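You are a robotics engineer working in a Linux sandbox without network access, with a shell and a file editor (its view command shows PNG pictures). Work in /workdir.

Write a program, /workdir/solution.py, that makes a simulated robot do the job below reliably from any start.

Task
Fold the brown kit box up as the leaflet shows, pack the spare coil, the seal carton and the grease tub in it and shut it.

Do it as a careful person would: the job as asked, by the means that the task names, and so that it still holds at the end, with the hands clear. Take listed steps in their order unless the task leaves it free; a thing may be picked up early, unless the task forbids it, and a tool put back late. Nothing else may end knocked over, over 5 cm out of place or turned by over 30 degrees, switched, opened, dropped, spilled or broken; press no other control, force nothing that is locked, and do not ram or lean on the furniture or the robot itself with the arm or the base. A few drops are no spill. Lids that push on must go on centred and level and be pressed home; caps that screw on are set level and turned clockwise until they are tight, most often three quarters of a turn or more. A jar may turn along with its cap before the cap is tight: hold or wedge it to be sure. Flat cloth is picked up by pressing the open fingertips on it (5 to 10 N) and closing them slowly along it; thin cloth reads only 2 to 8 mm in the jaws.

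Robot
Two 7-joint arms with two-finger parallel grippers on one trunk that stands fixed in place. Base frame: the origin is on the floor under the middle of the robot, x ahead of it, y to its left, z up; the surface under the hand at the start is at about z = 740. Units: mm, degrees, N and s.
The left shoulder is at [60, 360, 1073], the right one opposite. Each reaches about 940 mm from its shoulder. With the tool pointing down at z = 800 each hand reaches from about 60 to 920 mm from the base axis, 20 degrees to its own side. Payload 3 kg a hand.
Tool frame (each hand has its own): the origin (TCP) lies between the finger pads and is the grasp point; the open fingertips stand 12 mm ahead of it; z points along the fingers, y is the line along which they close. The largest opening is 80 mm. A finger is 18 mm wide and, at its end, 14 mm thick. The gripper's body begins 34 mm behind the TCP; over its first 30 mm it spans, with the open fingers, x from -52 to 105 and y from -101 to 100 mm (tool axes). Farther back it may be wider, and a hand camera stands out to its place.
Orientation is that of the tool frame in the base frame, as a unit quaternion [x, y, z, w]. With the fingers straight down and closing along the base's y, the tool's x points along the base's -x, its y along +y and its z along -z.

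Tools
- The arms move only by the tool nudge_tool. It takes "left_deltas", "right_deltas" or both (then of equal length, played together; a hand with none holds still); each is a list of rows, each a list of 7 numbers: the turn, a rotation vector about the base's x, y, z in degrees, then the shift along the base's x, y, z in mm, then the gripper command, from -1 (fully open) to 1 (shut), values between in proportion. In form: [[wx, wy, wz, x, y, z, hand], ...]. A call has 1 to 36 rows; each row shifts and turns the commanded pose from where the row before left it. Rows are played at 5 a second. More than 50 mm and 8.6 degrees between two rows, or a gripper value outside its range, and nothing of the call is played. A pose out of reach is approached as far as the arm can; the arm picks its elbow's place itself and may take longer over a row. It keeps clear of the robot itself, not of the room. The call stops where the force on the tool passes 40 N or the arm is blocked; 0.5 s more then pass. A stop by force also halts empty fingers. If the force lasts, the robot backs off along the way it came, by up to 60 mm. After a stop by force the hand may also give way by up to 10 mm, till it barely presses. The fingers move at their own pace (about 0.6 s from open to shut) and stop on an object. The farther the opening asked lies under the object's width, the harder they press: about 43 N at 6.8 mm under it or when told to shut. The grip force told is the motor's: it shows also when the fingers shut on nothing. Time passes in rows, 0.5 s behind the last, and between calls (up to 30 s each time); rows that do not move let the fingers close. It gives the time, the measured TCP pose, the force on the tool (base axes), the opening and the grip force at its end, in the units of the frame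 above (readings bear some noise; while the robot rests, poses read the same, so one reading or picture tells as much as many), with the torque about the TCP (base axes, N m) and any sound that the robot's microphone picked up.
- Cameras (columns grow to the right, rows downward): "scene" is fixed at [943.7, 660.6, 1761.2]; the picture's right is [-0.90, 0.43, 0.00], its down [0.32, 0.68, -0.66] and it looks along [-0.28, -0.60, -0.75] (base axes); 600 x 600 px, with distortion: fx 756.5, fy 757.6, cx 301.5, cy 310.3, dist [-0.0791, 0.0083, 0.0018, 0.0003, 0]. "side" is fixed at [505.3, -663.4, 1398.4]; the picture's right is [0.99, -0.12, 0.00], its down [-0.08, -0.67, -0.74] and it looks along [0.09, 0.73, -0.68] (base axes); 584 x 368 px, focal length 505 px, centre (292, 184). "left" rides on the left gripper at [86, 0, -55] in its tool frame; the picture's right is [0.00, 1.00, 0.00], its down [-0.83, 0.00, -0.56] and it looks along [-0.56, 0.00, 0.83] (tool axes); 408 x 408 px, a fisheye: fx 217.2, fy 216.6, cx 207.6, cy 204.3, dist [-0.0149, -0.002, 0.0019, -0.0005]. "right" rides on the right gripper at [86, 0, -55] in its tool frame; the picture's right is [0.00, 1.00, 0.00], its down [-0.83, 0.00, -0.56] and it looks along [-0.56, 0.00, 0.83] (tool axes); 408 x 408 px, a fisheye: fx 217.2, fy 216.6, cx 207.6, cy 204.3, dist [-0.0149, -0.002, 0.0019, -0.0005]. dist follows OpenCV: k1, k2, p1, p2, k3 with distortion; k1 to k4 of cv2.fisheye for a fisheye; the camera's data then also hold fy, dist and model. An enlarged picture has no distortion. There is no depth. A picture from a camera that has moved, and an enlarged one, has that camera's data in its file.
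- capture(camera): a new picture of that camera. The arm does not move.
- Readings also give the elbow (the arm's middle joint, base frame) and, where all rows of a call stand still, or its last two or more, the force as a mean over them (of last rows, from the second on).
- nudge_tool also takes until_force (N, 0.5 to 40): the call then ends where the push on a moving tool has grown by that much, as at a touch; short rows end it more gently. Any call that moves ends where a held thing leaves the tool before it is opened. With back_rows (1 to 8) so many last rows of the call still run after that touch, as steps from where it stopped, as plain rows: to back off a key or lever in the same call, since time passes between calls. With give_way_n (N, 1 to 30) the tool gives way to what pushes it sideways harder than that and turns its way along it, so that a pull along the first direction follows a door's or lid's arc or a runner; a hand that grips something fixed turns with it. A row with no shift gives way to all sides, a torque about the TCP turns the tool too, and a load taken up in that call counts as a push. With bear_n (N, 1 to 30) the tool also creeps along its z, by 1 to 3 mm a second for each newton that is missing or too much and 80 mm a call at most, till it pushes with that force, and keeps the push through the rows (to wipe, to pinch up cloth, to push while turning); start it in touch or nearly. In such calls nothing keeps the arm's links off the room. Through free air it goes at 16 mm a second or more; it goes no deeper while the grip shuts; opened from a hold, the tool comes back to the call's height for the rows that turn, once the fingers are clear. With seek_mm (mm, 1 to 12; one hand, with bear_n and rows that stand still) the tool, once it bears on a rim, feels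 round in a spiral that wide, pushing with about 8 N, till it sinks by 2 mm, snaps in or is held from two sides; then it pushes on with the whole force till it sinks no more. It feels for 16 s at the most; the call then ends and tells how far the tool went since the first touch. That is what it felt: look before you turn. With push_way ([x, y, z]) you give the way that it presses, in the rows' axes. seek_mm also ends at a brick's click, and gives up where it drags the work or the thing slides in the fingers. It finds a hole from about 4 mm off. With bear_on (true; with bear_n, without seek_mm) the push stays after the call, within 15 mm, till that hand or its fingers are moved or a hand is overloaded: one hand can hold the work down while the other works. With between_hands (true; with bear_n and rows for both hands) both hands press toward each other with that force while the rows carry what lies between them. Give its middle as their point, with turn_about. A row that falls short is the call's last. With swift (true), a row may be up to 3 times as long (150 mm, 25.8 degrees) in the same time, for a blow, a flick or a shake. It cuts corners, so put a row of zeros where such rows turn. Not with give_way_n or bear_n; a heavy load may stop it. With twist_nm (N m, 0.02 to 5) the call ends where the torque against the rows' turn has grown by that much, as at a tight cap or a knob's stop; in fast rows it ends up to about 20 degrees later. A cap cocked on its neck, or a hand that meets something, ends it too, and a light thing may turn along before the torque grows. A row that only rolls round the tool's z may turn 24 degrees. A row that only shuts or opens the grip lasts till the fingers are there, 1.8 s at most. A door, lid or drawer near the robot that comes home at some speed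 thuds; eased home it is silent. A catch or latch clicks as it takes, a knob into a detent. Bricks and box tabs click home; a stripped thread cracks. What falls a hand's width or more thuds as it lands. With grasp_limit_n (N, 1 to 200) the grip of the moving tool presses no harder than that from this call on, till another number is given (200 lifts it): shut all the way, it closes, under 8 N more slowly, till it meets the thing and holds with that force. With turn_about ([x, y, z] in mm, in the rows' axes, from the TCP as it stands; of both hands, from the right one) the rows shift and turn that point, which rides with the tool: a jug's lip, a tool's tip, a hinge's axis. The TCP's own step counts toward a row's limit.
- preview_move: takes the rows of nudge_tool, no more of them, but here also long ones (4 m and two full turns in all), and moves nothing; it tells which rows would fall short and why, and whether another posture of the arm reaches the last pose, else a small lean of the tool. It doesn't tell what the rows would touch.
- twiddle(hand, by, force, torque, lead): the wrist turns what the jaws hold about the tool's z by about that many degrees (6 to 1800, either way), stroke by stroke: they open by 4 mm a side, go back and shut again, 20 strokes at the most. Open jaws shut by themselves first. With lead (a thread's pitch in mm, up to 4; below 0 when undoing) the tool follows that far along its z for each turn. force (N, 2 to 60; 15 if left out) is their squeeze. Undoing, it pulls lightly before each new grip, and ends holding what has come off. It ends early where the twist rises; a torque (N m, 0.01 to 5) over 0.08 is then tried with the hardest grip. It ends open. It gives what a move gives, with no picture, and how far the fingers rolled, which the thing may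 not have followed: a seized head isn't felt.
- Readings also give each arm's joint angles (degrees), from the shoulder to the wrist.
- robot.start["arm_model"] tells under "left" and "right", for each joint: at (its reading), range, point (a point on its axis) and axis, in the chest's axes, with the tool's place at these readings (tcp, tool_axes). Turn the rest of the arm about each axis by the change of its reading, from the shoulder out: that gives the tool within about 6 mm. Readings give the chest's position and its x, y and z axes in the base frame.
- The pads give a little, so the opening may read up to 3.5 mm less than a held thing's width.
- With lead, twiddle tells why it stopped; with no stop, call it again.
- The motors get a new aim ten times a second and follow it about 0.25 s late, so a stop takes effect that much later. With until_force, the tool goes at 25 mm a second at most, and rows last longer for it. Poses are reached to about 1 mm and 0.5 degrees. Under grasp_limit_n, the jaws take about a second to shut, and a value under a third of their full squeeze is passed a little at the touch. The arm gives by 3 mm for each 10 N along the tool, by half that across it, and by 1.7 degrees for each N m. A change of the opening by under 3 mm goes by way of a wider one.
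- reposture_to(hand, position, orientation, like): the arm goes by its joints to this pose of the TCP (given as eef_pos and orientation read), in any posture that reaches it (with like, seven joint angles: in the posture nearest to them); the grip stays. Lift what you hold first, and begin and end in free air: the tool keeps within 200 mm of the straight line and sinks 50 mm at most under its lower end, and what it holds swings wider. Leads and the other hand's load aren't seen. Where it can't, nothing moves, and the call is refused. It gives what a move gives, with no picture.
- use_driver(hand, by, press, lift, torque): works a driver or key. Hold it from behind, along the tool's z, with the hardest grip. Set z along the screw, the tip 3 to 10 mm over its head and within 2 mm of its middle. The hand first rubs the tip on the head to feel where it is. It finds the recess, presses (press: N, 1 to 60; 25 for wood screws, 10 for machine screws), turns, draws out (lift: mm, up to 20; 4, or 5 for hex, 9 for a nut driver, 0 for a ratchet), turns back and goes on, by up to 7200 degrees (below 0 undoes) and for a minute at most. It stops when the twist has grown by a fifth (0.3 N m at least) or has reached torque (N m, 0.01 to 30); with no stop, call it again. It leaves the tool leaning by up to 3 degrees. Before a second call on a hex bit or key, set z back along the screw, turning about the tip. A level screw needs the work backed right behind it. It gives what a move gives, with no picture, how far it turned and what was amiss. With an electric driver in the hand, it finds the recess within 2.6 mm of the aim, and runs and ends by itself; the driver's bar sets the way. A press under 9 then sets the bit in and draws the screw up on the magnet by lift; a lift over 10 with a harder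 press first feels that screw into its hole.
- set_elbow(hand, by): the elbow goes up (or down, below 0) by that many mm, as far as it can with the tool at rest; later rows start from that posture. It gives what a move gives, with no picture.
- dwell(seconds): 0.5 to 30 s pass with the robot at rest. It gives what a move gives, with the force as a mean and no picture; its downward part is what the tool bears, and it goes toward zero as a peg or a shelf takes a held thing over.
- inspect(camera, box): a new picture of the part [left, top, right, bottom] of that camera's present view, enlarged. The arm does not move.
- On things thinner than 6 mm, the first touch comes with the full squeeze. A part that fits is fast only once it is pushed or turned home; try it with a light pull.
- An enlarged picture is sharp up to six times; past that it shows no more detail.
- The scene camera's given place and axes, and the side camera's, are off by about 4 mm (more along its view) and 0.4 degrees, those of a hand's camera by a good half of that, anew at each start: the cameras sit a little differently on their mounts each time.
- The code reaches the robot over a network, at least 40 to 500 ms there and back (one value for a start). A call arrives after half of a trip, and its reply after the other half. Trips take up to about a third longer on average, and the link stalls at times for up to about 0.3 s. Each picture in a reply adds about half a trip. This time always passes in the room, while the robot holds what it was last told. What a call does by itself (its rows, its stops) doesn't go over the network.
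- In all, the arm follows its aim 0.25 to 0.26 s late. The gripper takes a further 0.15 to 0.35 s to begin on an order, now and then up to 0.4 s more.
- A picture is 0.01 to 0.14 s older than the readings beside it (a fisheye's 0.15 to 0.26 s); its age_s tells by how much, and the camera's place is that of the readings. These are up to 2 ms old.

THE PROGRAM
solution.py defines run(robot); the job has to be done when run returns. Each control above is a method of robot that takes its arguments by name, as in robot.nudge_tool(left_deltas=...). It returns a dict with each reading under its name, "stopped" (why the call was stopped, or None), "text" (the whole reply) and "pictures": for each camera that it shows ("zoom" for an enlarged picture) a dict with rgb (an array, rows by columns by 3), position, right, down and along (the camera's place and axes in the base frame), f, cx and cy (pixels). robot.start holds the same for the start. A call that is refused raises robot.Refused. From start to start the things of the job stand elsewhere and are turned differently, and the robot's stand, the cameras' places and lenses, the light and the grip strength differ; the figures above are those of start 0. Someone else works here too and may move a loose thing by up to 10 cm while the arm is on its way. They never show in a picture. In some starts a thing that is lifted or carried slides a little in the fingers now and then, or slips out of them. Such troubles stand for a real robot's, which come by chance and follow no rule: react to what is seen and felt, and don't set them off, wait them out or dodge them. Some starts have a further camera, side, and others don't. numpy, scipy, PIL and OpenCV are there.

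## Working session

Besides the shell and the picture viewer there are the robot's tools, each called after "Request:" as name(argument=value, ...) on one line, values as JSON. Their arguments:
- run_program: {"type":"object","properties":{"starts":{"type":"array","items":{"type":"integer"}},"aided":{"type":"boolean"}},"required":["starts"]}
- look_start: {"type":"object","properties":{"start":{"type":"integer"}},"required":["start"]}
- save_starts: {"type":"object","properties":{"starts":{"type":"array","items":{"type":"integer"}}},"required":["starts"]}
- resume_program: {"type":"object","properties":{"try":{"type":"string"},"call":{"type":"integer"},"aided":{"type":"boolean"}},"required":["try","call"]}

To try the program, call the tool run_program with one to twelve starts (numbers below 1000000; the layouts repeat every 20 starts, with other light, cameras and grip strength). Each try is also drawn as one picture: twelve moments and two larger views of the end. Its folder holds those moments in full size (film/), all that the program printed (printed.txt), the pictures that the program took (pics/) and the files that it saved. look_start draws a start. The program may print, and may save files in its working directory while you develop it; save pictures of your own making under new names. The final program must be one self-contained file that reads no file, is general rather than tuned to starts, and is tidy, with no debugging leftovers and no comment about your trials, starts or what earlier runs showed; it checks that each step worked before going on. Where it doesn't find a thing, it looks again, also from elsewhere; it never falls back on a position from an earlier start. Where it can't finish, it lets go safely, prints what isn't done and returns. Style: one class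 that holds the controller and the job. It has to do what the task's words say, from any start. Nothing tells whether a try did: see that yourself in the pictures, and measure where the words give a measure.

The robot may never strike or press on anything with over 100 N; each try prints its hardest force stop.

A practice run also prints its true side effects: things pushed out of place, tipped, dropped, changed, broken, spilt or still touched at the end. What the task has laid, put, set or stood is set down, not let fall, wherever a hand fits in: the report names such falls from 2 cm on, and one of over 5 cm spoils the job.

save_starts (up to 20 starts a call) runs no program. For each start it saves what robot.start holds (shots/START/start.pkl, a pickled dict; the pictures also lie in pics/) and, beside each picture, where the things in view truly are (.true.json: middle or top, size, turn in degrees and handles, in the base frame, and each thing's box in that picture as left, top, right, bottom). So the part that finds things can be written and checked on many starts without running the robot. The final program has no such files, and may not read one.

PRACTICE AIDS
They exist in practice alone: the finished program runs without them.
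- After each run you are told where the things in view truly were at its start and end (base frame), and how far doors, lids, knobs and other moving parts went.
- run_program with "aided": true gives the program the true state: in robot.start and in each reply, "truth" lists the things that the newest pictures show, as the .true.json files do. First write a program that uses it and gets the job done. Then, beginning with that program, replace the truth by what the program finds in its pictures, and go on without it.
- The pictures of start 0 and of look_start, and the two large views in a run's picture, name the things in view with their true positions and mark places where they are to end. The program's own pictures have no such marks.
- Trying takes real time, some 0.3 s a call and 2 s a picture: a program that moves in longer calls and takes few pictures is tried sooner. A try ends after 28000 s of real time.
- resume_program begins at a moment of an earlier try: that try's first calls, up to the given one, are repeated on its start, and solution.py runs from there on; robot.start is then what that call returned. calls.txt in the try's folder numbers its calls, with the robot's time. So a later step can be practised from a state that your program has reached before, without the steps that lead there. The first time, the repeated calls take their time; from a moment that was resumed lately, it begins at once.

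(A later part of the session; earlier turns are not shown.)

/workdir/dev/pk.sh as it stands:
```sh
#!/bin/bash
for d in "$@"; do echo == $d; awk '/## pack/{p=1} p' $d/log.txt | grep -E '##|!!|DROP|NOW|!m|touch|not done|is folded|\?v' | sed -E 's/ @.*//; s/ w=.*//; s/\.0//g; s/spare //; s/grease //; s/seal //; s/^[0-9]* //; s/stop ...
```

Request:
run_program(starts=[1043,1048,1074,1076,1077,1079], aided=true)

```text
start 1043: the program ran to its end; ended at 2008 s after 1324 calls; force stops 2, the hardest at 40 N; side effects: spare coil was let fall 3 cm into its place; seal carton was let fall 3 cm into its place; picture: runs/076_start1043/film.png
truly, at the start (base frame, mm): brown kit box middle [412.0, -26.0, 741.0], turned -23.0 degrees; spare coil middle [663.0, 336.0, 754.0], turned 160.0 degrees; brown kit box inside top [413.0, -24.0, 743.0], turned -23.0 degrees; seal carton middle [359.0, 291.0, 753.0], turned 37.0 degrees; grease tub middle [562.0, -177.0, 754.0], turned 168.0 degrees; sprue bush middle [528.0, 407.0, 761.0], turned -90.0 degrees; lifting eye middle [588.0, 407.0, 773.0], turned -90.0 degrees; guide pillar middle [528.0, 467.0, 761.0], turned -90.0 degrees; return spring middle [588.0, 467.0, 769.0], turned -90.0 degrees; locating ring middle [438.0, 402.0, 745.0], turned 90.0 degrees; pin holder middle [558.0, 467.0, 754.0], turned -90.0 degrees; core insert middle [438.0, 465.0, 751.0], turned -90.0 degrees; brown kit box lid flap middle [511.0, 212.0, 741.0], turned to 0.0 degrees (shut 90.0, open 0.0); brown kit box right front ear middle [471.0, -151.0, 741.0], turned to -0.0 degrees (shut 90.0, open 0.0); guide pillar middle [528.0, 527.0, 761.0], turned -90.0 degrees; return spring middle [588.0, 527.0, 769.0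], turned -90.0 degrees
truly, at the end (base frame, mm): brown kit box middle [449.0, -13.0, 741.0], turned -81.0 degrees; spare coil middle [475.0, 36.0, 757.0], turned -97.0 degrees; brown kit box inside top [451.0, -12.0, 743.0], turned -81.0 degrees; seal carton middle [422.0, 29.0, 756.0], turned 99.0 degrees; grease tub middle [477.0, -29.0, 756.0], turned 81.0 degrees; brown kit box left lid wing middle [512.0, 74.0, 840.0], turned to 95.8 degrees (shut 90.0, open 0.0); brown kit box right lid wing middle [536.0, -75.0, 840.0], turned to 94.9 degrees (shut 90.0, open 0.0); sprue bush middle [528.0, 407.0, 761.0], turned -90.0 degrees; lifting eye middle [588.0, 407.0, 773.0], turned -90.0 degrees; locating ring middle [438.0, 402.0, 745.0], turned 90.0 degrees; brown kit box lid flap middle [520.0, -1.0, 909.0], turned to 59.9 degrees (shut 90.0, open 0.0); brown kit box right side middle [462.0, -93.0, 763.0], turned to 89.8 degrees (shut 90.0, open 0.0); guide pillar middle [528.0, 467.0, 761.0], turned -90.0 degrees; core insert middle [438.0, 465.0, 751.0], turned -90.0 degrees; return spring middle [588.0, 467.0, 769.0], turned -90.0 degrees; brown kit box left side middle [436.0, 68.0, 763.0], turned to 89.7 degrees (shut 90.0, open 0.0)
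truly, parts that move: brown kit box lid flap turns from 90 (shut) to 0 (open) degrees: 0 at the start, 0 to 102.3 on the way, 59.9 at the end; brown kit box right front ear turns from 90 (shut) to 0 (open) degrees: -0 at the start, -63.5 to 146.8 on the way, 89.5 at the end; brown kit box lid turns from 90 (shut) to 0 (open) degrees: 0 at the start, -0.9 to 79 on the way, 45 at the end; brown kit box left lid wing turns from 90 (shut) to 0 (open) degrees: 0 at the start, -0.1 to 162.3 on the way, 95.8 at the end; brown kit box right lid wing turns from 90 (shut) to 0 (open) degrees: 0 at the start, -0.1 to 161.2 on the way, 94.9 at the end; brown kit box inner wall turns from 90 (shut) to 0 (open) degrees: 0 at the start, -1.6 to 109.3 on the way, 95.2 at the end; brown kit box wall top turns from 90 (shut) to 0 (open) degrees: -0 at the start, -0.3 to 97.9 on the way, 83.8 at the end; brown kit box front wall turns from 90 (shut) to 0 (open) degrees: -0 at the start, -0.2 to 90.6 on the way, 89.3 at the end

start 1048: the program ran to its end; ended at 2112 s after 1261 calls; force stops 2, the hardest at 40 N; side effects: grease tub was let fall 5 cm into its place; picture: runs/076_start1048/film.png
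truly, at the start (base frame, mm): brown kit box middle [548.0, 44.0, 741.0], turned -120.0 degrees; spare coil middle [686.0, 206.0, 754.0], turned 122.0 degrees; brown kit box inside top [550.0, 43.0, 743.0], turned -120.0 degrees; seal carton middle [546.0, 239.0, 753.0], turned 4.0 degrees; grease tub middle [505.0, -140.0, 754.0], turned -63.0 degrees; sprue bush middle [628.0, 357.0, 761.0], turned -90.0 degrees; locating ring middle [538.0, 352.0, 745.0], turned 90.0 degrees; brown kit box left front ear middle [519.0, 179.0, 741.0], turned to -0.0 degrees (shut 90.0, open 0.0); lifting eye middle [688.0, 357.0, 773.0], turned -90.0 degrees; brown kit box right lid wing middle [657.0, -126.0, 741.0], turned to 0.0 degrees (shut 90.0, open 0.0); brown kit box right back ear middle [575.0, -91.0, 741.0], turned to 0.0 degrees (shut 90.0, open 0.0); core insert middle [538.0, 415.0, 751.0], turned -90.0 degrees; brown kit box left side middle [599.0, 133.0, 741.0], turned to 0.0 degrees (shut 90.0, open 0.0); spacer block middle [443.0, 407.0, 757.0], turned -90.0 degrees; guide pillar middle [628.0, 417.0, 761.0], turned -90.0 degrees; brown kit box wall top middle [448.0, 101.0, 741.0], turned to -0.0 degrees (shut 90.0, open 0.0)
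truly, at the end (base frame, mm): brown kit box middle [444.0, 3.0, 741.0], turned -90.0 degrees; spare coil middle [477.0, 40.0, 761.0], turned 3.0 degrees; brown kit box inside top [446.0, 3.0, 743.0], turned -90.0 degrees; seal carton middle [419.0, 3.0, 756.0], turned -91.0 degrees; brown kit box right lid wing middle [449.0, -73.0, 767.0], turned to 95.1 degrees (shut 90.0, open 0.0); brown kit box right side middle [444.0, -79.0, 763.0], turned to 89.7 degrees (shut 90.0, open 0.0); brown kit box right back ear middle [510.0, -54.0, 763.0], turned to 89.3 degrees (shut 90.0, open 0.0); brown kit box lid middle [451.0, 3.0, 783.0], turned to 94.0 degrees (shut 90.0, open 0.0); brown kit box right front ear middle [378.0, -51.0, 763.0], turned to 89.5 degrees (shut 90.0, open 0.0); brown kit box back wall middle [514.0, 3.0, 763.0], turned to 87.1 degrees (shut 90.0, open 0.0); brown kit box wall top middle [378.0, 3.0, 785.0], turned to 83.9 degrees (shut 90.0, open 0.0); locating ring middle [538.0, 352.0, 745.0], turned 90.0 degrees; brown kit box lid flap middle [387.0, 3.0, 765.0], turned to 85.6 degrees (shut 90.0, open 0.0); brown kit box inner wall middle [382.0, 3.0, 764.0], turned to 95.1 degrees (shut 90.0, open 0.0); spacer block middle [443.0, 407.0, 757.0], turned -90.0 degrees; brown kit box front wall middle [375.0, 3.0, 763.0], turned to 89.3 degrees (shut 90.0, open 0.0)
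truly, parts that move: brown kit box left front ear turns from 90 (shut) to 0 (open) degrees: -0 at the start, -63.1 to 148.4 on the way, 89.5 at the end; brown kit box right lid wing turns from 90 (shut) to 0 (open) degrees: 0 at the start, -0.1 to 161.6 on the way, 95.1 at the end; brown kit box right back ear turns from 90 (shut) to 0 (open) degrees: 0 at the start, -58.2 to 152.7 on the way, 89.3 at the end; brown kit box left side turns from 90 (shut) to 0 (open) degrees: 0 at the start, 0 to 156 on the way, 89.6 at the end; brown kit box wall top turns from 90 (shut) to 0 (open) degrees: -0 at the start, -0.3 to 97.9 on the way, 83.9 at the end; brown kit box inner wall turns from 90 (shut) to 0 (open) degrees: 0 at the start, -1.5 to 108.9 on the way, 95.1 at the end; brown kit box front wall turns from 90 (shut) to 0 (open) degrees: -0 at the start, -0.1 to 90.6 on the way, 89.3 at the end; brown kit box right side turns from 90 (shut) to 0 (open) degrees: 0 at the start, 0 to 154.3 on the way, 89.7 at the end

start 1074: the program ran to its end; ended at 1983 s after 1173 calls; force stops 0; side effects: grease tub was let fall 4 cm into its place; picture: runs/076_start1074/film.png
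truly, at the start (base frame, mm): brown kit box middle [589.0, 61.0, 741.0], turned -110.0 degrees; spare coil middle [456.0, 232.0, 754.0], turned -113.0 degrees; brown kit box inside top [591.0, 60.0, 743.0], turned -110.0 degrees; seal carton middle [533.0, 322.0, 753.0], turned -36.0 degrees; grease tub middle [526.0, -262.0, 754.0], turned 34.0 degrees; brown kit box left front ear middle [538.0, 189.0, 741.0], turned to -0.0 degrees (shut 90.0, open 0.0); locating ring middle [538.0, 402.0, 745.0], turned 90.0 degrees; brown kit box right side middle [553.0, -36.0, 741.0], turned to 0.0 degrees (shut 90.0, open 0.0); sprue bush middle [628.0, 407.0, 761.0], turned -90.0 degrees; brown kit box right front ear middle [466.0, -4.0, 741.0], turned to -0.0 degrees (shut 90.0, open 0.0); brown kit box left side middle [625.0, 157.0, 741.0], turned to 0.0 degrees (shut 90.0, open 0.0); brown kit box right back ear middle [638.0, -67.0, 741.0], turned to 0.0 degrees (shut 90.0, open 0.0); lifting eye middle [688.0, 407.0, 773.0], turned -90.0 degrees; brown kit box inner wall middle [458.0, 109.0, 741.0], turned to 0.0 degrees (shut 90.0, open 0.0); brown kit box wall top middle [481.0, 101.0, 741.0], turned to -0.0 degrees (shut 90.0, open 0.0); brown kit box front wall middle [504.0, 92.0, 741.0], turned to -0.0 degrees (shut 90.0, open 0.0)
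truly, at the end (base frame, mm): brown kit box middle [417.0, 0.0, 741.0], turned -91.0 degrees; spare coil middle [449.0, 34.0, 757.0], turned 89.0 degrees; seal carton middle [398.0, -6.0, 756.0], turned 92.0 degrees; grease tub middle [454.0, -43.0, 756.0], turned 34.0 degrees; brown kit box right side middle [416.0, -82.0, 763.0], turned to 89.8 degrees (shut 90.0, open 0.0); brown kit box lid middle [424.0, 0.0, 783.0], turned to 94.1 degrees (shut 90.0, open 0.0); brown kit box right front ear middle [350.0, -54.0, 763.0], turned to 89.5 degrees (shut 90.0, open 0.0); brown kit box back wall middle [487.0, -1.0, 763.0], turned to 87.2 degrees (shut 90.0, open 0.0); brown kit box wall top middle [351.0, 0.0, 785.0], turned to 85.4 degrees (shut 90.0, open 0.0); brown kit box lid flap middle [359.0, 0.0, 764.0], turned to 85.4 degrees (shut 90.0, open 0.0); brown kit box inner wall middle [354.0, 0.0, 764.0], turned to 93.6 degrees (shut 90.0, open 0.0); brown kit box front wall middle [347.0, 0.0, 763.0], turned to 89.3 degrees (shut 90.0, open 0.0); locating ring middle [538.0, 402.0, 745.0], turned 90.0 degrees; spacer block middle [443.0, 457.0, 757.0], turned -90.0 degrees; sprue bush middle [628.0, 407.0, 761.0], turned -90.0 degrees; brown kit box left lid wing middle [422.0, 76.0, 767.0], turned to 92.6 degrees (shut 90.0, open 0.0)
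truly, parts that move: brown kit box left front ear turns from 90 (shut) to 0 (open) degrees: -0 at the start, -60 to 149.4 on the way, 89.5 at the end; brown kit box right side turns from 90 (shut) to 0 (open) degrees: 0 at the start, 0 to 156.4 on the way, 89.8 at the end; brown kit box right front ear turns from 90 (shut) to 0 (open) degrees: -0 at the start, -63.6 to 146.6 on the way, 89.5 at the end; brown kit box left side turns from 90 (shut) to 0 (open) degrees: 0 at the start, 0 to 154.9 on the way, 89.8 at the end; brown kit box right back ear turns from 90 (shut) to 0 (open) degrees: 0 at the start, -65 to 151.2 on the way, 89.3 at the end; brown kit box inner wall turns from 90 (shut) to 0 (open) degrees: 0 at the start, -0.7 to 108.9 on the way, 93.6 at the end; brown kit box wall top turns from 90 (shut) to 0 (open) degrees: -0 at the start, -0.1 to 97.7 on the way, 85.4 at the end; brown kit box front wall turns from 90 (shut) to 0 (open) degrees: -0 at the start, -0.1 to 90.6 on the way, 89.3 at the end

start 1076: the program ran to its end; ended at 1741 s after 1326 calls; force stops 0; side effects: spare coil was let fall 5 cm into its place; seal carton was let fall 4 cm into its place; picture: runs/076_start1076/film.png
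truly, at the start (base frame, mm): brown kit box middle [399.0, -71.0, 741.0], turned -125.0 degrees; spare coil middle [670.0, 158.0, 754.0], turned -61.0 degrees; brown kit box inside top [400.0, -72.0, 743.0], turned -125.0 degrees; seal carton middle [581.0, 73.0, 753.0], turned 7.0 degrees; grease tub middle [550.0, -339.0, 754.0], turned 68.0 degrees; lifting eye middle [588.0, 307.0, 773.0], turned -90.0 degrees; brown kit box lid flap middle [610.0, -218.0, 741.0], turned to 0.0 degrees (shut 90.0, open 0.0); sprue bush middle [528.0, 307.0, 761.0], turned -90.0 degrees; brown kit box right lid wing middle [492.0, -250.0, 741.0], turned to 0.0 degrees (shut 90.0, open 0.0); brown kit box lid middle [543.0, -172.0, 741.0], turned to -0.0 degrees (shut 90.0, open 0.0); return spring middle [588.0, 367.0, 769.0], turned -90.0 degrees; guide pillar middle [528.0, 367.0, 761.0], turned -90.0 degrees; pin holder middle [558.0, 367.0, 754.0], turned -90.0 degrees; locating ring middle [438.0, 302.0, 745.0], turned 90.0 degrees; return spring middle [588.0, 427.0, 769.0], turned -90.0 degrees; brown kit box left lid wing middle [599.0, -97.0, 741.0], turned to 0.0 degrees (shut 90.0, open 0.0)
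truly, at the end (base frame, mm): brown kit box middle [418.0, -15.0, 741.0], turned -90.0 degrees; spare coil middle [453.0, 35.0, 757.0], turned 85.0 degrees; brown kit box inside top [420.0, -15.0, 743.0], turned -90.0 degrees; seal carton middle [401.0, 22.0, 756.0], turned -98.0 degrees; grease tub middle [454.0, -43.0, 756.0], turned 65.0 degrees; brown kit box right lid wing middle [422.0, -91.0, 767.0], turned to 94.4 degrees (shut 90.0, open 0.0); brown kit box right side middle [418.0, -96.0, 763.0], turned to 89.8 degrees (shut 90.0, open 0.0); brown kit box right back ear middle [484.0, -73.0, 763.0], turned to 89.3 degrees (shut 90.0, open 0.0); sprue bush middle [528.0, 307.0, 761.0], turned -90.0 degrees; brown kit box lid middle [425.0, -15.0, 783.0], turned to 94.0 degrees (shut 90.0, open 0.0); brown kit box right front ear middle [352.0, -69.0, 763.0], turned to 89.5 degrees (shut 90.0, open 0.0); lifting eye middle [588.0, 307.0, 773.0], turned -90.0 degrees; brown kit box back wall middle [488.0, -15.0, 763.0], turned to 87.1 degrees (shut 90.0, open 0.0); locating ring middle [438.0, 302.0, 745.0], turned 90.0 degrees; brown kit box wall top middle [352.0, -14.0, 785.0], turned to 84.8 degrees (shut 90.0, open 0.0); core insert middle [438.0, 365.0, 751.0], turned -90.0 degrees
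truly, parts that move: brown kit box lid flap turns from 90 (shut) to 0 (open) degrees: 0 at the start, 0 to 107.8 on the way, 85.6 at the end; brown kit box right lid wing turns from 90 (shut) to 0 (open) degrees: 0 at the start, -0.1 to 162.5 on the way, 94.4 at the end; brown kit box lid turns from 90 (shut) to 0 (open) degrees: -0 at the start, -0.3 to 94 on the way, 94 at the end; brown kit box left lid wing turns from 90 (shut) to 0 (open) degrees: 0 at the start, -0.1 to 162.6 on the way, 92.5 at the end; brown kit box right back ear turns from 90 (shut) to 0 (open) degrees: 0 at the start, -61.2 to 154.7 on the way, 89.3 at the end; brown kit box back wall turns from 90 (shut) to 0 (open) degrees: -0 at the start, -2.5 to 90.6 on the way, 87.1 at the end; brown kit box right side turns from 90 (shut) to 0 (open) degrees: 0 at the start, 0 to 155.3 on the way, 89.8 at the end; brown kit box left back ear turns from 90 (shut) to 0 (open) degrees: 0 at the start, -72.4 to 152.1 on the way, 89.3 at the end

start 1077: the program ran to its end; ended at 1586 s after 1078 calls; force stops 0; side effects: seal carton was let fall 3 cm into its place; grease tub was let fall 4 cm into its place; picture: runs/076_start1077/film.png
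truly, at the start (base frame, mm): brown kit box middle [480.0, -23.0, 741.0], turned -87.0 degrees; spare coil middle [395.0, 175.0, 754.0], turned 60.0 degrees; brown kit box inside top [481.0, -23.0, 743.0], turned -87.0 degrees; seal carton middle [680.0, 170.0, 753.0], turned 151.0 degrees; grease tub middle [609.0, -229.0, 754.0], turned -6.0 degrees; locating ring middle [488.0, 352.0, 745.0], turned 90.0 degrees; sprue bush middle [578.0, 357.0, 761.0], turned -90.0 degrees; spacer block middle [393.0, 407.0, 757.0], turned -90.0 degrees; brown kit box right back ear middle [576.0, -120.0, 741.0], turned to 0.0 degrees (shut 90.0, open 0.0); core insert middle [488.0, 415.0, 751.0], turned -90.0 degrees; brown kit box right side middle [486.0, -126.0, 741.0], turned to 0.0 degrees (shut 90.0, open 0.0); lifting eye middle [638.0, 357.0, 773.0], turned -90.0 degrees; guide pillar middle [578.0, 417.0, 761.0], turned -90.0 degrees; brown kit box left side middle [474.0, 80.0, 741.0], turned to 0.0 degrees (shut 90.0, open 0.0); brown kit box right lid wing middle [664.0, -105.0, 741.0], turned to 0.0 degrees (shut 90.0, open 0.0); brown kit box left front ear middle [381.0, 74.0, 741.0], turned to -0.0 degrees (shut 90.0, open 0.0)
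truly, at the end (base frame, mm): brown kit box middle [423.0, 5.0, 741.0], turned -90.0 degrees; spare coil middle [463.0, 39.0, 757.0], turned -91.0 degrees; brown kit box inside top [425.0, 5.0, 743.0], turned -90.0 degrees; seal carton middle [399.0, 16.0, 756.0], turned 90.0 degrees; grease tub middle [456.0, -31.0, 756.0], turned -6.0 degrees; brown kit box right lid wing middle [428.0, -71.0, 767.0], turned to 94.8 degrees (shut 90.0, open 0.0); brown kit box right side middle [423.0, -76.0, 763.0], turned to 90.0 degrees (shut 90.0, open 0.0); brown kit box right back ear middle [489.0, -52.0, 763.0], turned to 89.3 degrees (shut 90.0, open 0.0); brown kit box lid middle [431.0, 5.0, 783.0], turned to 94.1 degrees (shut 90.0, open 0.0); brown kit box right front ear middle [357.0, -49.0, 763.0], turned to 89.5 degrees (shut 90.0, open 0.0); brown kit box back wall middle [494.0, 5.0, 763.0], turned to 87.1 degrees (shut 90.0, open 0.0); locating ring middle [488.0, 352.0, 745.0], turned 90.0 degrees; sprue bush middle [578.0, 357.0, 761.0], turned -90.0 degrees; brown kit box wall top middle [357.0, 5.0, 785.0], turned to 84.5 degrees (shut 90.0, open 0.0); brown kit box lid flap middle [366.0, 5.0, 765.0], turned to 85.5 degrees (shut 90.0, open 0.0); brown kit box inner wall middle [361.0, 5.0, 764.0], turned to 94.5 degrees (shut 90.0, open 0.0)
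truly, parts that move: brown kit box right back ear turns from 90 (shut) to 0 (open) degrees: 0 at the start, -64.1 to 153 on the way, 89.3 at the end; brown kit box right side turns from 90 (shut) to 0 (open) degrees: 0 at the start, 0 to 156.1 on the way, 90 at the end; brown kit box left side turns from 90 (shut) to 0 (open) degrees: 0 at the start, -0.1 to 156.2 on the way, 89.9 at the end; brown kit box right lid wing turns from 90 (shut) to 0 (open) degrees: 0 at the start, -0.1 to 161.9 on the way, 94.8 at the end; brown kit box left front ear turns from 90 (shut) to 0 (open) degrees: -0 at the start, -63.4 to 151.4 on the way, 89.5 at the end; brown kit box right front ear turns from 90 (shut) to 0 (open) degrees: -0 at the start, -63.8 to 149.7 on the way, 89.5 at the end; brown kit box left back ear turns from 90 (shut) to 0 (open) degrees: 0 at the start, -64.3 to 152.9 on the way, 89.3 at the end; brown kit box front wall turns from 90 (shut) to 0 (open) degrees: -0 at the start, -0.1 to 90.6 on the way, 89.3 at the end

start 1079: the program ran to its end; ended at 1645 s after 1152 calls; force stops 1, the hardest at 40 N; side effects: none; picture: runs/076_start1079/film.png
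truly, at the start (base frame, mm): brown kit box middle [547.0, -63.0, 741.0], turned -103.0 degrees; spare coil middle [745.0, 145.0, 754.0], turned -26.0 degrees; brown kit box inside top [548.0, -63.0, 743.0], turned -103.0 degrees; seal carton middle [470.0, 219.0, 753.0], turned -147.0 degrees; grease tub middle [506.0, -337.0, 754.0], turned 171.0 degrees; brown kit box right side middle [524.0, -163.0, 741.0], turned to 0.0 degrees (shut 90.0, open 0.0); brown kit box right front ear middle [434.0, -143.0, 741.0], turned to -0.0 degrees (shut 90.0, open 0.0); brown kit box right back ear middle [612.0, -183.0, 741.0], turned to 0.0 degrees (shut 90.0, open 0.0); sprue bush middle [628.0, 307.0, 761.0], turned -90.0 degrees; locating ring middle [538.0, 302.0, 745.0], turned 90.0 degrees; lifting eye middle [688.0, 307.0, 773.0], turned -90.0 degrees; brown kit box front wall middle [458.0, -43.0, 741.0], turned to -0.0 degrees (shut 90.0, open 0.0); brown kit box back wall middle [635.0, -82.0, 741.0], turned to -0.0 degrees (shut 90.0, open 0.0); brown kit box left front ear middle [479.0, 58.0, 741.0], turned to -0.0 degrees (shut 90.0, open 0.0); core insert middle [538.0, 365.0, 751.0], turned -90.0 degrees; brown kit box wall top middle [434.0, -37.0, 741.0], turned to -0.0 degrees (shut 90.0, open 0.0)
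truly, at the end (base frame, mm): brown kit box middle [443.0, -15.0, 741.0], turned -91.0 degrees; spare coil middle [482.0, 24.0, 761.0], turned 3.0 degrees; brown kit box inside top [444.0, -15.0, 743.0], turned -91.0 degrees; grease tub middle [475.0, -47.0, 756.0], turned 169.0 degrees; brown kit box right lid wing middle [446.0, -90.0, 767.0], turned to 94.5 degrees (shut 90.0, open 0.0); brown kit box right side middle [442.0, -96.0, 763.0], turned to 89.4 degrees (shut 90.0, open 0.0); brown kit box right back ear middle [508.0, -73.0, 763.0], turned to 89.3 degrees (shut 90.0, open 0.0); brown kit box lid middle [450.0, -15.0, 783.0], turned to 94.1 degrees (shut 90.0, open 0.0); brown kit box right front ear middle [376.0, -68.0, 763.0], turned to 89.5 degrees (shut 90.0, open 0.0); brown kit box back wall middle [513.0, -16.0, 763.0], turned to 87.1 degrees (shut 90.0, open 0.0); spacer block middle [443.0, 357.0, 757.0], turned -90.0 degrees; locating ring middle [538.0, 302.0, 745.0], turned 90.0 degrees; brown kit box wall top middle [377.0, -14.0, 785.0], turned to 84.4 degrees (shut 90.0, open 0.0); core insert middle [538.0, 365.0, 751.0], turned -90.0 degrees; brown kit box lid flap middle [385.0, -14.0, 765.0], turned to 85.4 degrees (shut 90.0, open 0.0); brown kit box inner wall middle [381.0, -14.0, 764.0], turned to 94.7 degrees (shut 90.0, open 0.0)
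truly, parts that move: brown kit box right side turns from 90 (shut) to 0 (open) degrees: 0 at the start, 0 to 153.6 on the way, 89.4 at the end; brown kit box right front ear turns from 90 (shut) to 0 (open) degrees: -0 at the start, -55.7 to 148.1 on the way, 89.5 at the end; brown kit box right back ear turns from 90 (shut) to 0 (open) degrees: 0 at the start, -55.6 to 149.9 on the way, 89.3 at the end; brown kit box front wall turns from 90 (shut) to 0 (open) degrees: -0 at the start, -0.1 to 90.7 on the way, 89.3 at the end; brown kit box back wall turns from 90 (shut) to 0 (open) degrees: -0 at the start, -3.1 to 90.6 on the way, 87.1 at the end; brown kit box left front ear turns from 90 (shut) to 0 (open) degrees: -0 at the start, -48.6 to 144.6 on the way, 89.5 at the end; brown kit box wall top turns from 90 (shut) to 0 (open) degrees: -0 at the start, -0.1 to 97.9 on the way, 84.4 at the end; brown kit box inner wall turns from 90 (shut) to 0 (open) degrees: 0 at the start, -0.7 to 108.6 on the way, 94.7 at the end
```

```bash
cd /workdir; W=260 N=30 dev/pk.sh runs/076_start1043; awk '/## shut/{f=1} f' runs/076_start1043/log.txt | sed 's/(the readings.*one//' | cut -c1-190 | head -50; grep -h '!m' runs/076_start1048/log.txt runs/076_start1079/log.txt | sed 's/(the readings.*one//' | cut -c1-200
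```

```text
== runs/076_start1043
## pack coil;DROP coil [32. 51. 72.];!! injected; NOW coil ([26, 50, 17], -95, 0) [20. 39.] 1
## set coil right;!! touch 31.1 0;!! touch 31.3 0;!m draw_clear:1117 (left hand): F at 40 N [26. 46. 31.]; NOW coil ([29, 47, 17], -95, 0) [22. 38.] 1
## set coil right AGAIN;!! touch 31.2 0.1;!! touch 31.2 0.1; NOW coil ([33, 40, 17], -95, 0) [27. 32.] 1
## set coil right AGAIN;!! touch 31.2 0.3; NOW coil ([33, 40, 17], -95, 0) [27. 33.] 0
## pack carton;DROP carton [-24. 49. 72.];!! injected; NOW carton ([-25, 48, 16], 90, 0) [-28. 31.] 1
## set carton right;!! touch 28.9 0;!! touch 29 0; NOW carton ([-26, 48, 16], 91, 0) [-28. 28.] 1
## set carton right AGAIN;!! touch 29.2 0.2;!! touch 29.3 0.2; NOW carton ([-26, 42, 16], 93, 0) [-28. 27.] 1
## set carton right AGAIN;!! touch 29.3 0;!! touch 29 0; NOW carton ([-25, 36, 16], 96, 0) [-26. 36.] 1
## set carton right AGAIN;!! touch 29.3 0; NOW carton ([-25, 35, 16], 96, 0) [-29. 25.] 0
## draw tray back
## pack tub;touch 10.2 42.8; NOW tub ([32, -30, 16], 78, 0) [ 33. -26.] 0
## shut lid;!m swing_lid:1301 a hand falls short[-29. 79. 35.];!! a hand falls short
## shut lid AGAIN;!! fingers do not hold what they should;!m release:421 a hand falls short[-29. 81. 34.]
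## shut lid AGAIN;!m shut_lid:1330 a hand falls short[-59. -3. 68.];!! a hand falls short;!m release:424 a hand falls short[-63. 0. 88.];?v v59 n2 0.93 d-4,-1,-0 bw=56/50 l=40/46 f=124/60
## draw tray back AGAIN;?v v60 n2 0.95 d-4,-1,-0 f=124/60
## shut lid AGAIN;!m swing_lid:1298 (left hand): F at 40 N [-29. 80. 34.];?v v61 n2 0.95 d-3,0,0 f=125/60
## shut lid AGAIN;!! fingers do not hold what they should;!m release:421 a hand falls short[-29. 79. 34.];?v v62 n2 0.94 d-3,0,-0 f=127/60;The job is not done. Could not shut lid, nor do what follows it: 5 tries have failed.;

1645 ## shut the lid @431,-3,-0 sw0,3 | | d-2,0,0 
1668 swing_lid:1300 | bw=91 l=31 | d3,-2,-1 L-1,1,33
1671 !m swing_lid:1301 a hand falls short[-29.  79.  35.]sw-41,-2 | | d2,-2,-1 
1671 !! a hand falls short w=21.8,49.5 | | d2,-2,-1 
1676 release:424 | f=47 l=22 rbe=90 | d-13,-1,-1 
1679 release:424 | bw=68 f=52 l=18 | d-42,-1,-1 
reset left [137. -26.] -2
reset right [ 5. -1.] -2
1690 look:697 | bw=47 f=59 l=14 rbe=87 | d-42,-2,-1 
1690    v57 n2 0.98 d-2,0,0 bw=48/47 l=12/14 f=59/59
1690 ## shut the lid AGAIN @391,-5,-1 sw-0,-0 | | d-2,0,0 
1737 !! the fingers do not hold what they should w=6.3,49.7 | | d3,2,0 L-2,4,27
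1740 !m release:421 a hand falls short[-29.  81.  34.]sw-38,7 | | d4,-3,0 
reset left [167. -30.] -2
reset right [25.  6.] -3
1758    v58 n2 0.99 d-2,0,-0
1758 ## shut the lid AGAIN @397,-8,-1 sw0,-1 | | d-2,0,-0 
1779 swing_lid:1300 | bw=91 l=32 | d6,-1,-0 L-1,0,17
1788 swing_lid:1302 | l=28 | d-2,-1,-0 
1798 swing_lid:1304 | l=67 rbe=90 | d1,-1,-0 R-0,0,3
1822 shut_lid:1325 | f=78 | d-0,-1,-0 L-2,-1,2 R3,0,-0
1825 shut_lid:1327 | f=96 | d-0,-1,-0 L-5,0,2 R4,-0,-0
1827 shut_lid:1327 | bw=88 f=102 l=72 | d-0,-1,-0 L-4,0,2 R4,0,-0
1830 shut_lid:1327 | l=76 | d-0,-1,-0 L-4,1,6 R4,-0,-0
1832 shut_lid:1327 | f=99 | d-0,-1,-0 L-0,3,17 R3,-1,-1
1837 shut_lid:1328 | l=78 | d-0,-1,-0 L2,2,14
1841 shut_lid:1329 | f=95 lw=97 | d-15,-3,-0 L8,2,25
1845 !m shut_lid:1330 a hand falls short[-59.  -3.  68.]sw-20,10 | f=75 | d-15,-3,-0 
1845 !! a hand falls short w=43.8,50.4 | | d-15,-3,-0 
1847 !m release:424 a hand falls short[-63.   0.  88.]sw-18,10 | bw=84 f=63 l=70 | d-14,-3,-0 
1849 release:424 | f=60 l=65 | d-14,-3,-0 
1855 release:424 | bw=50 l=46 | d-14,-3,-0 
reset left [ 57. -12.] -2
reset right [35.  9.] -2
1866 look:697 | rbe=87 | d-14,-3,-0 
1866 ?v v59 n2 0.93 d-4,-1,-0 bw=56/50 l=40/46 f=124/60
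1866 ## draw the tray back AGAIN @387,-10,-1 sw0,-0 | | d-4,-1,-0 
1892 ?v v60 n2 0.95 d-4,-1,-0 f=124/60
1892 ## shut the lid AGAIN @429,1,0 sw0,-2 | | d-4,-1,-0 
1904 !m swing_lid:1298 stopped in row 1 (left hand): F at 40 N [-29.  80.  34.]sw-40,11 | | d2,-1,-0 L-1,0,3
reset left [153. -28.] -2
reset right [43. 10.] -3
1930 ?v v61 n2 0.95 d-3,0,0 f=125/60
1930 ## shut the lid AGAIN @439,-7,5 sw-0,-1 | | d-3,0,0 
1976 !! the fingers do not hold what they should w=6.4,49.9 | | d5,2,1 L-1,3,27
1982 !m release:421 a hand falls short[-29.  79.  34.]sw-40,8 | | d10,-7,4 
reset left [145. -28.] -2
reset right [31.  7.] -3
2000 ?v v62 n2 0.94 d-3,0,-0 f=127/60
reset left [ 2. -0.] -2
1705 !m touch_down:408 stopped in row 15 (left hand): F at 40 N [-33. 200.  37.]sw1,-0 | | d-1,0,0 
1732 !m touch_down:408 stopped in row 15 (left hand): F at 40 N [-33. 200.  36.]sw1,-0 | | d-1,1,-0 
62 !m drag_blank:769 stopped in row 17 (right hand): F at 40 N [-93. 130.   5.] [-38. -50.   5.]sw5,3 | | d-52,37,11 
```

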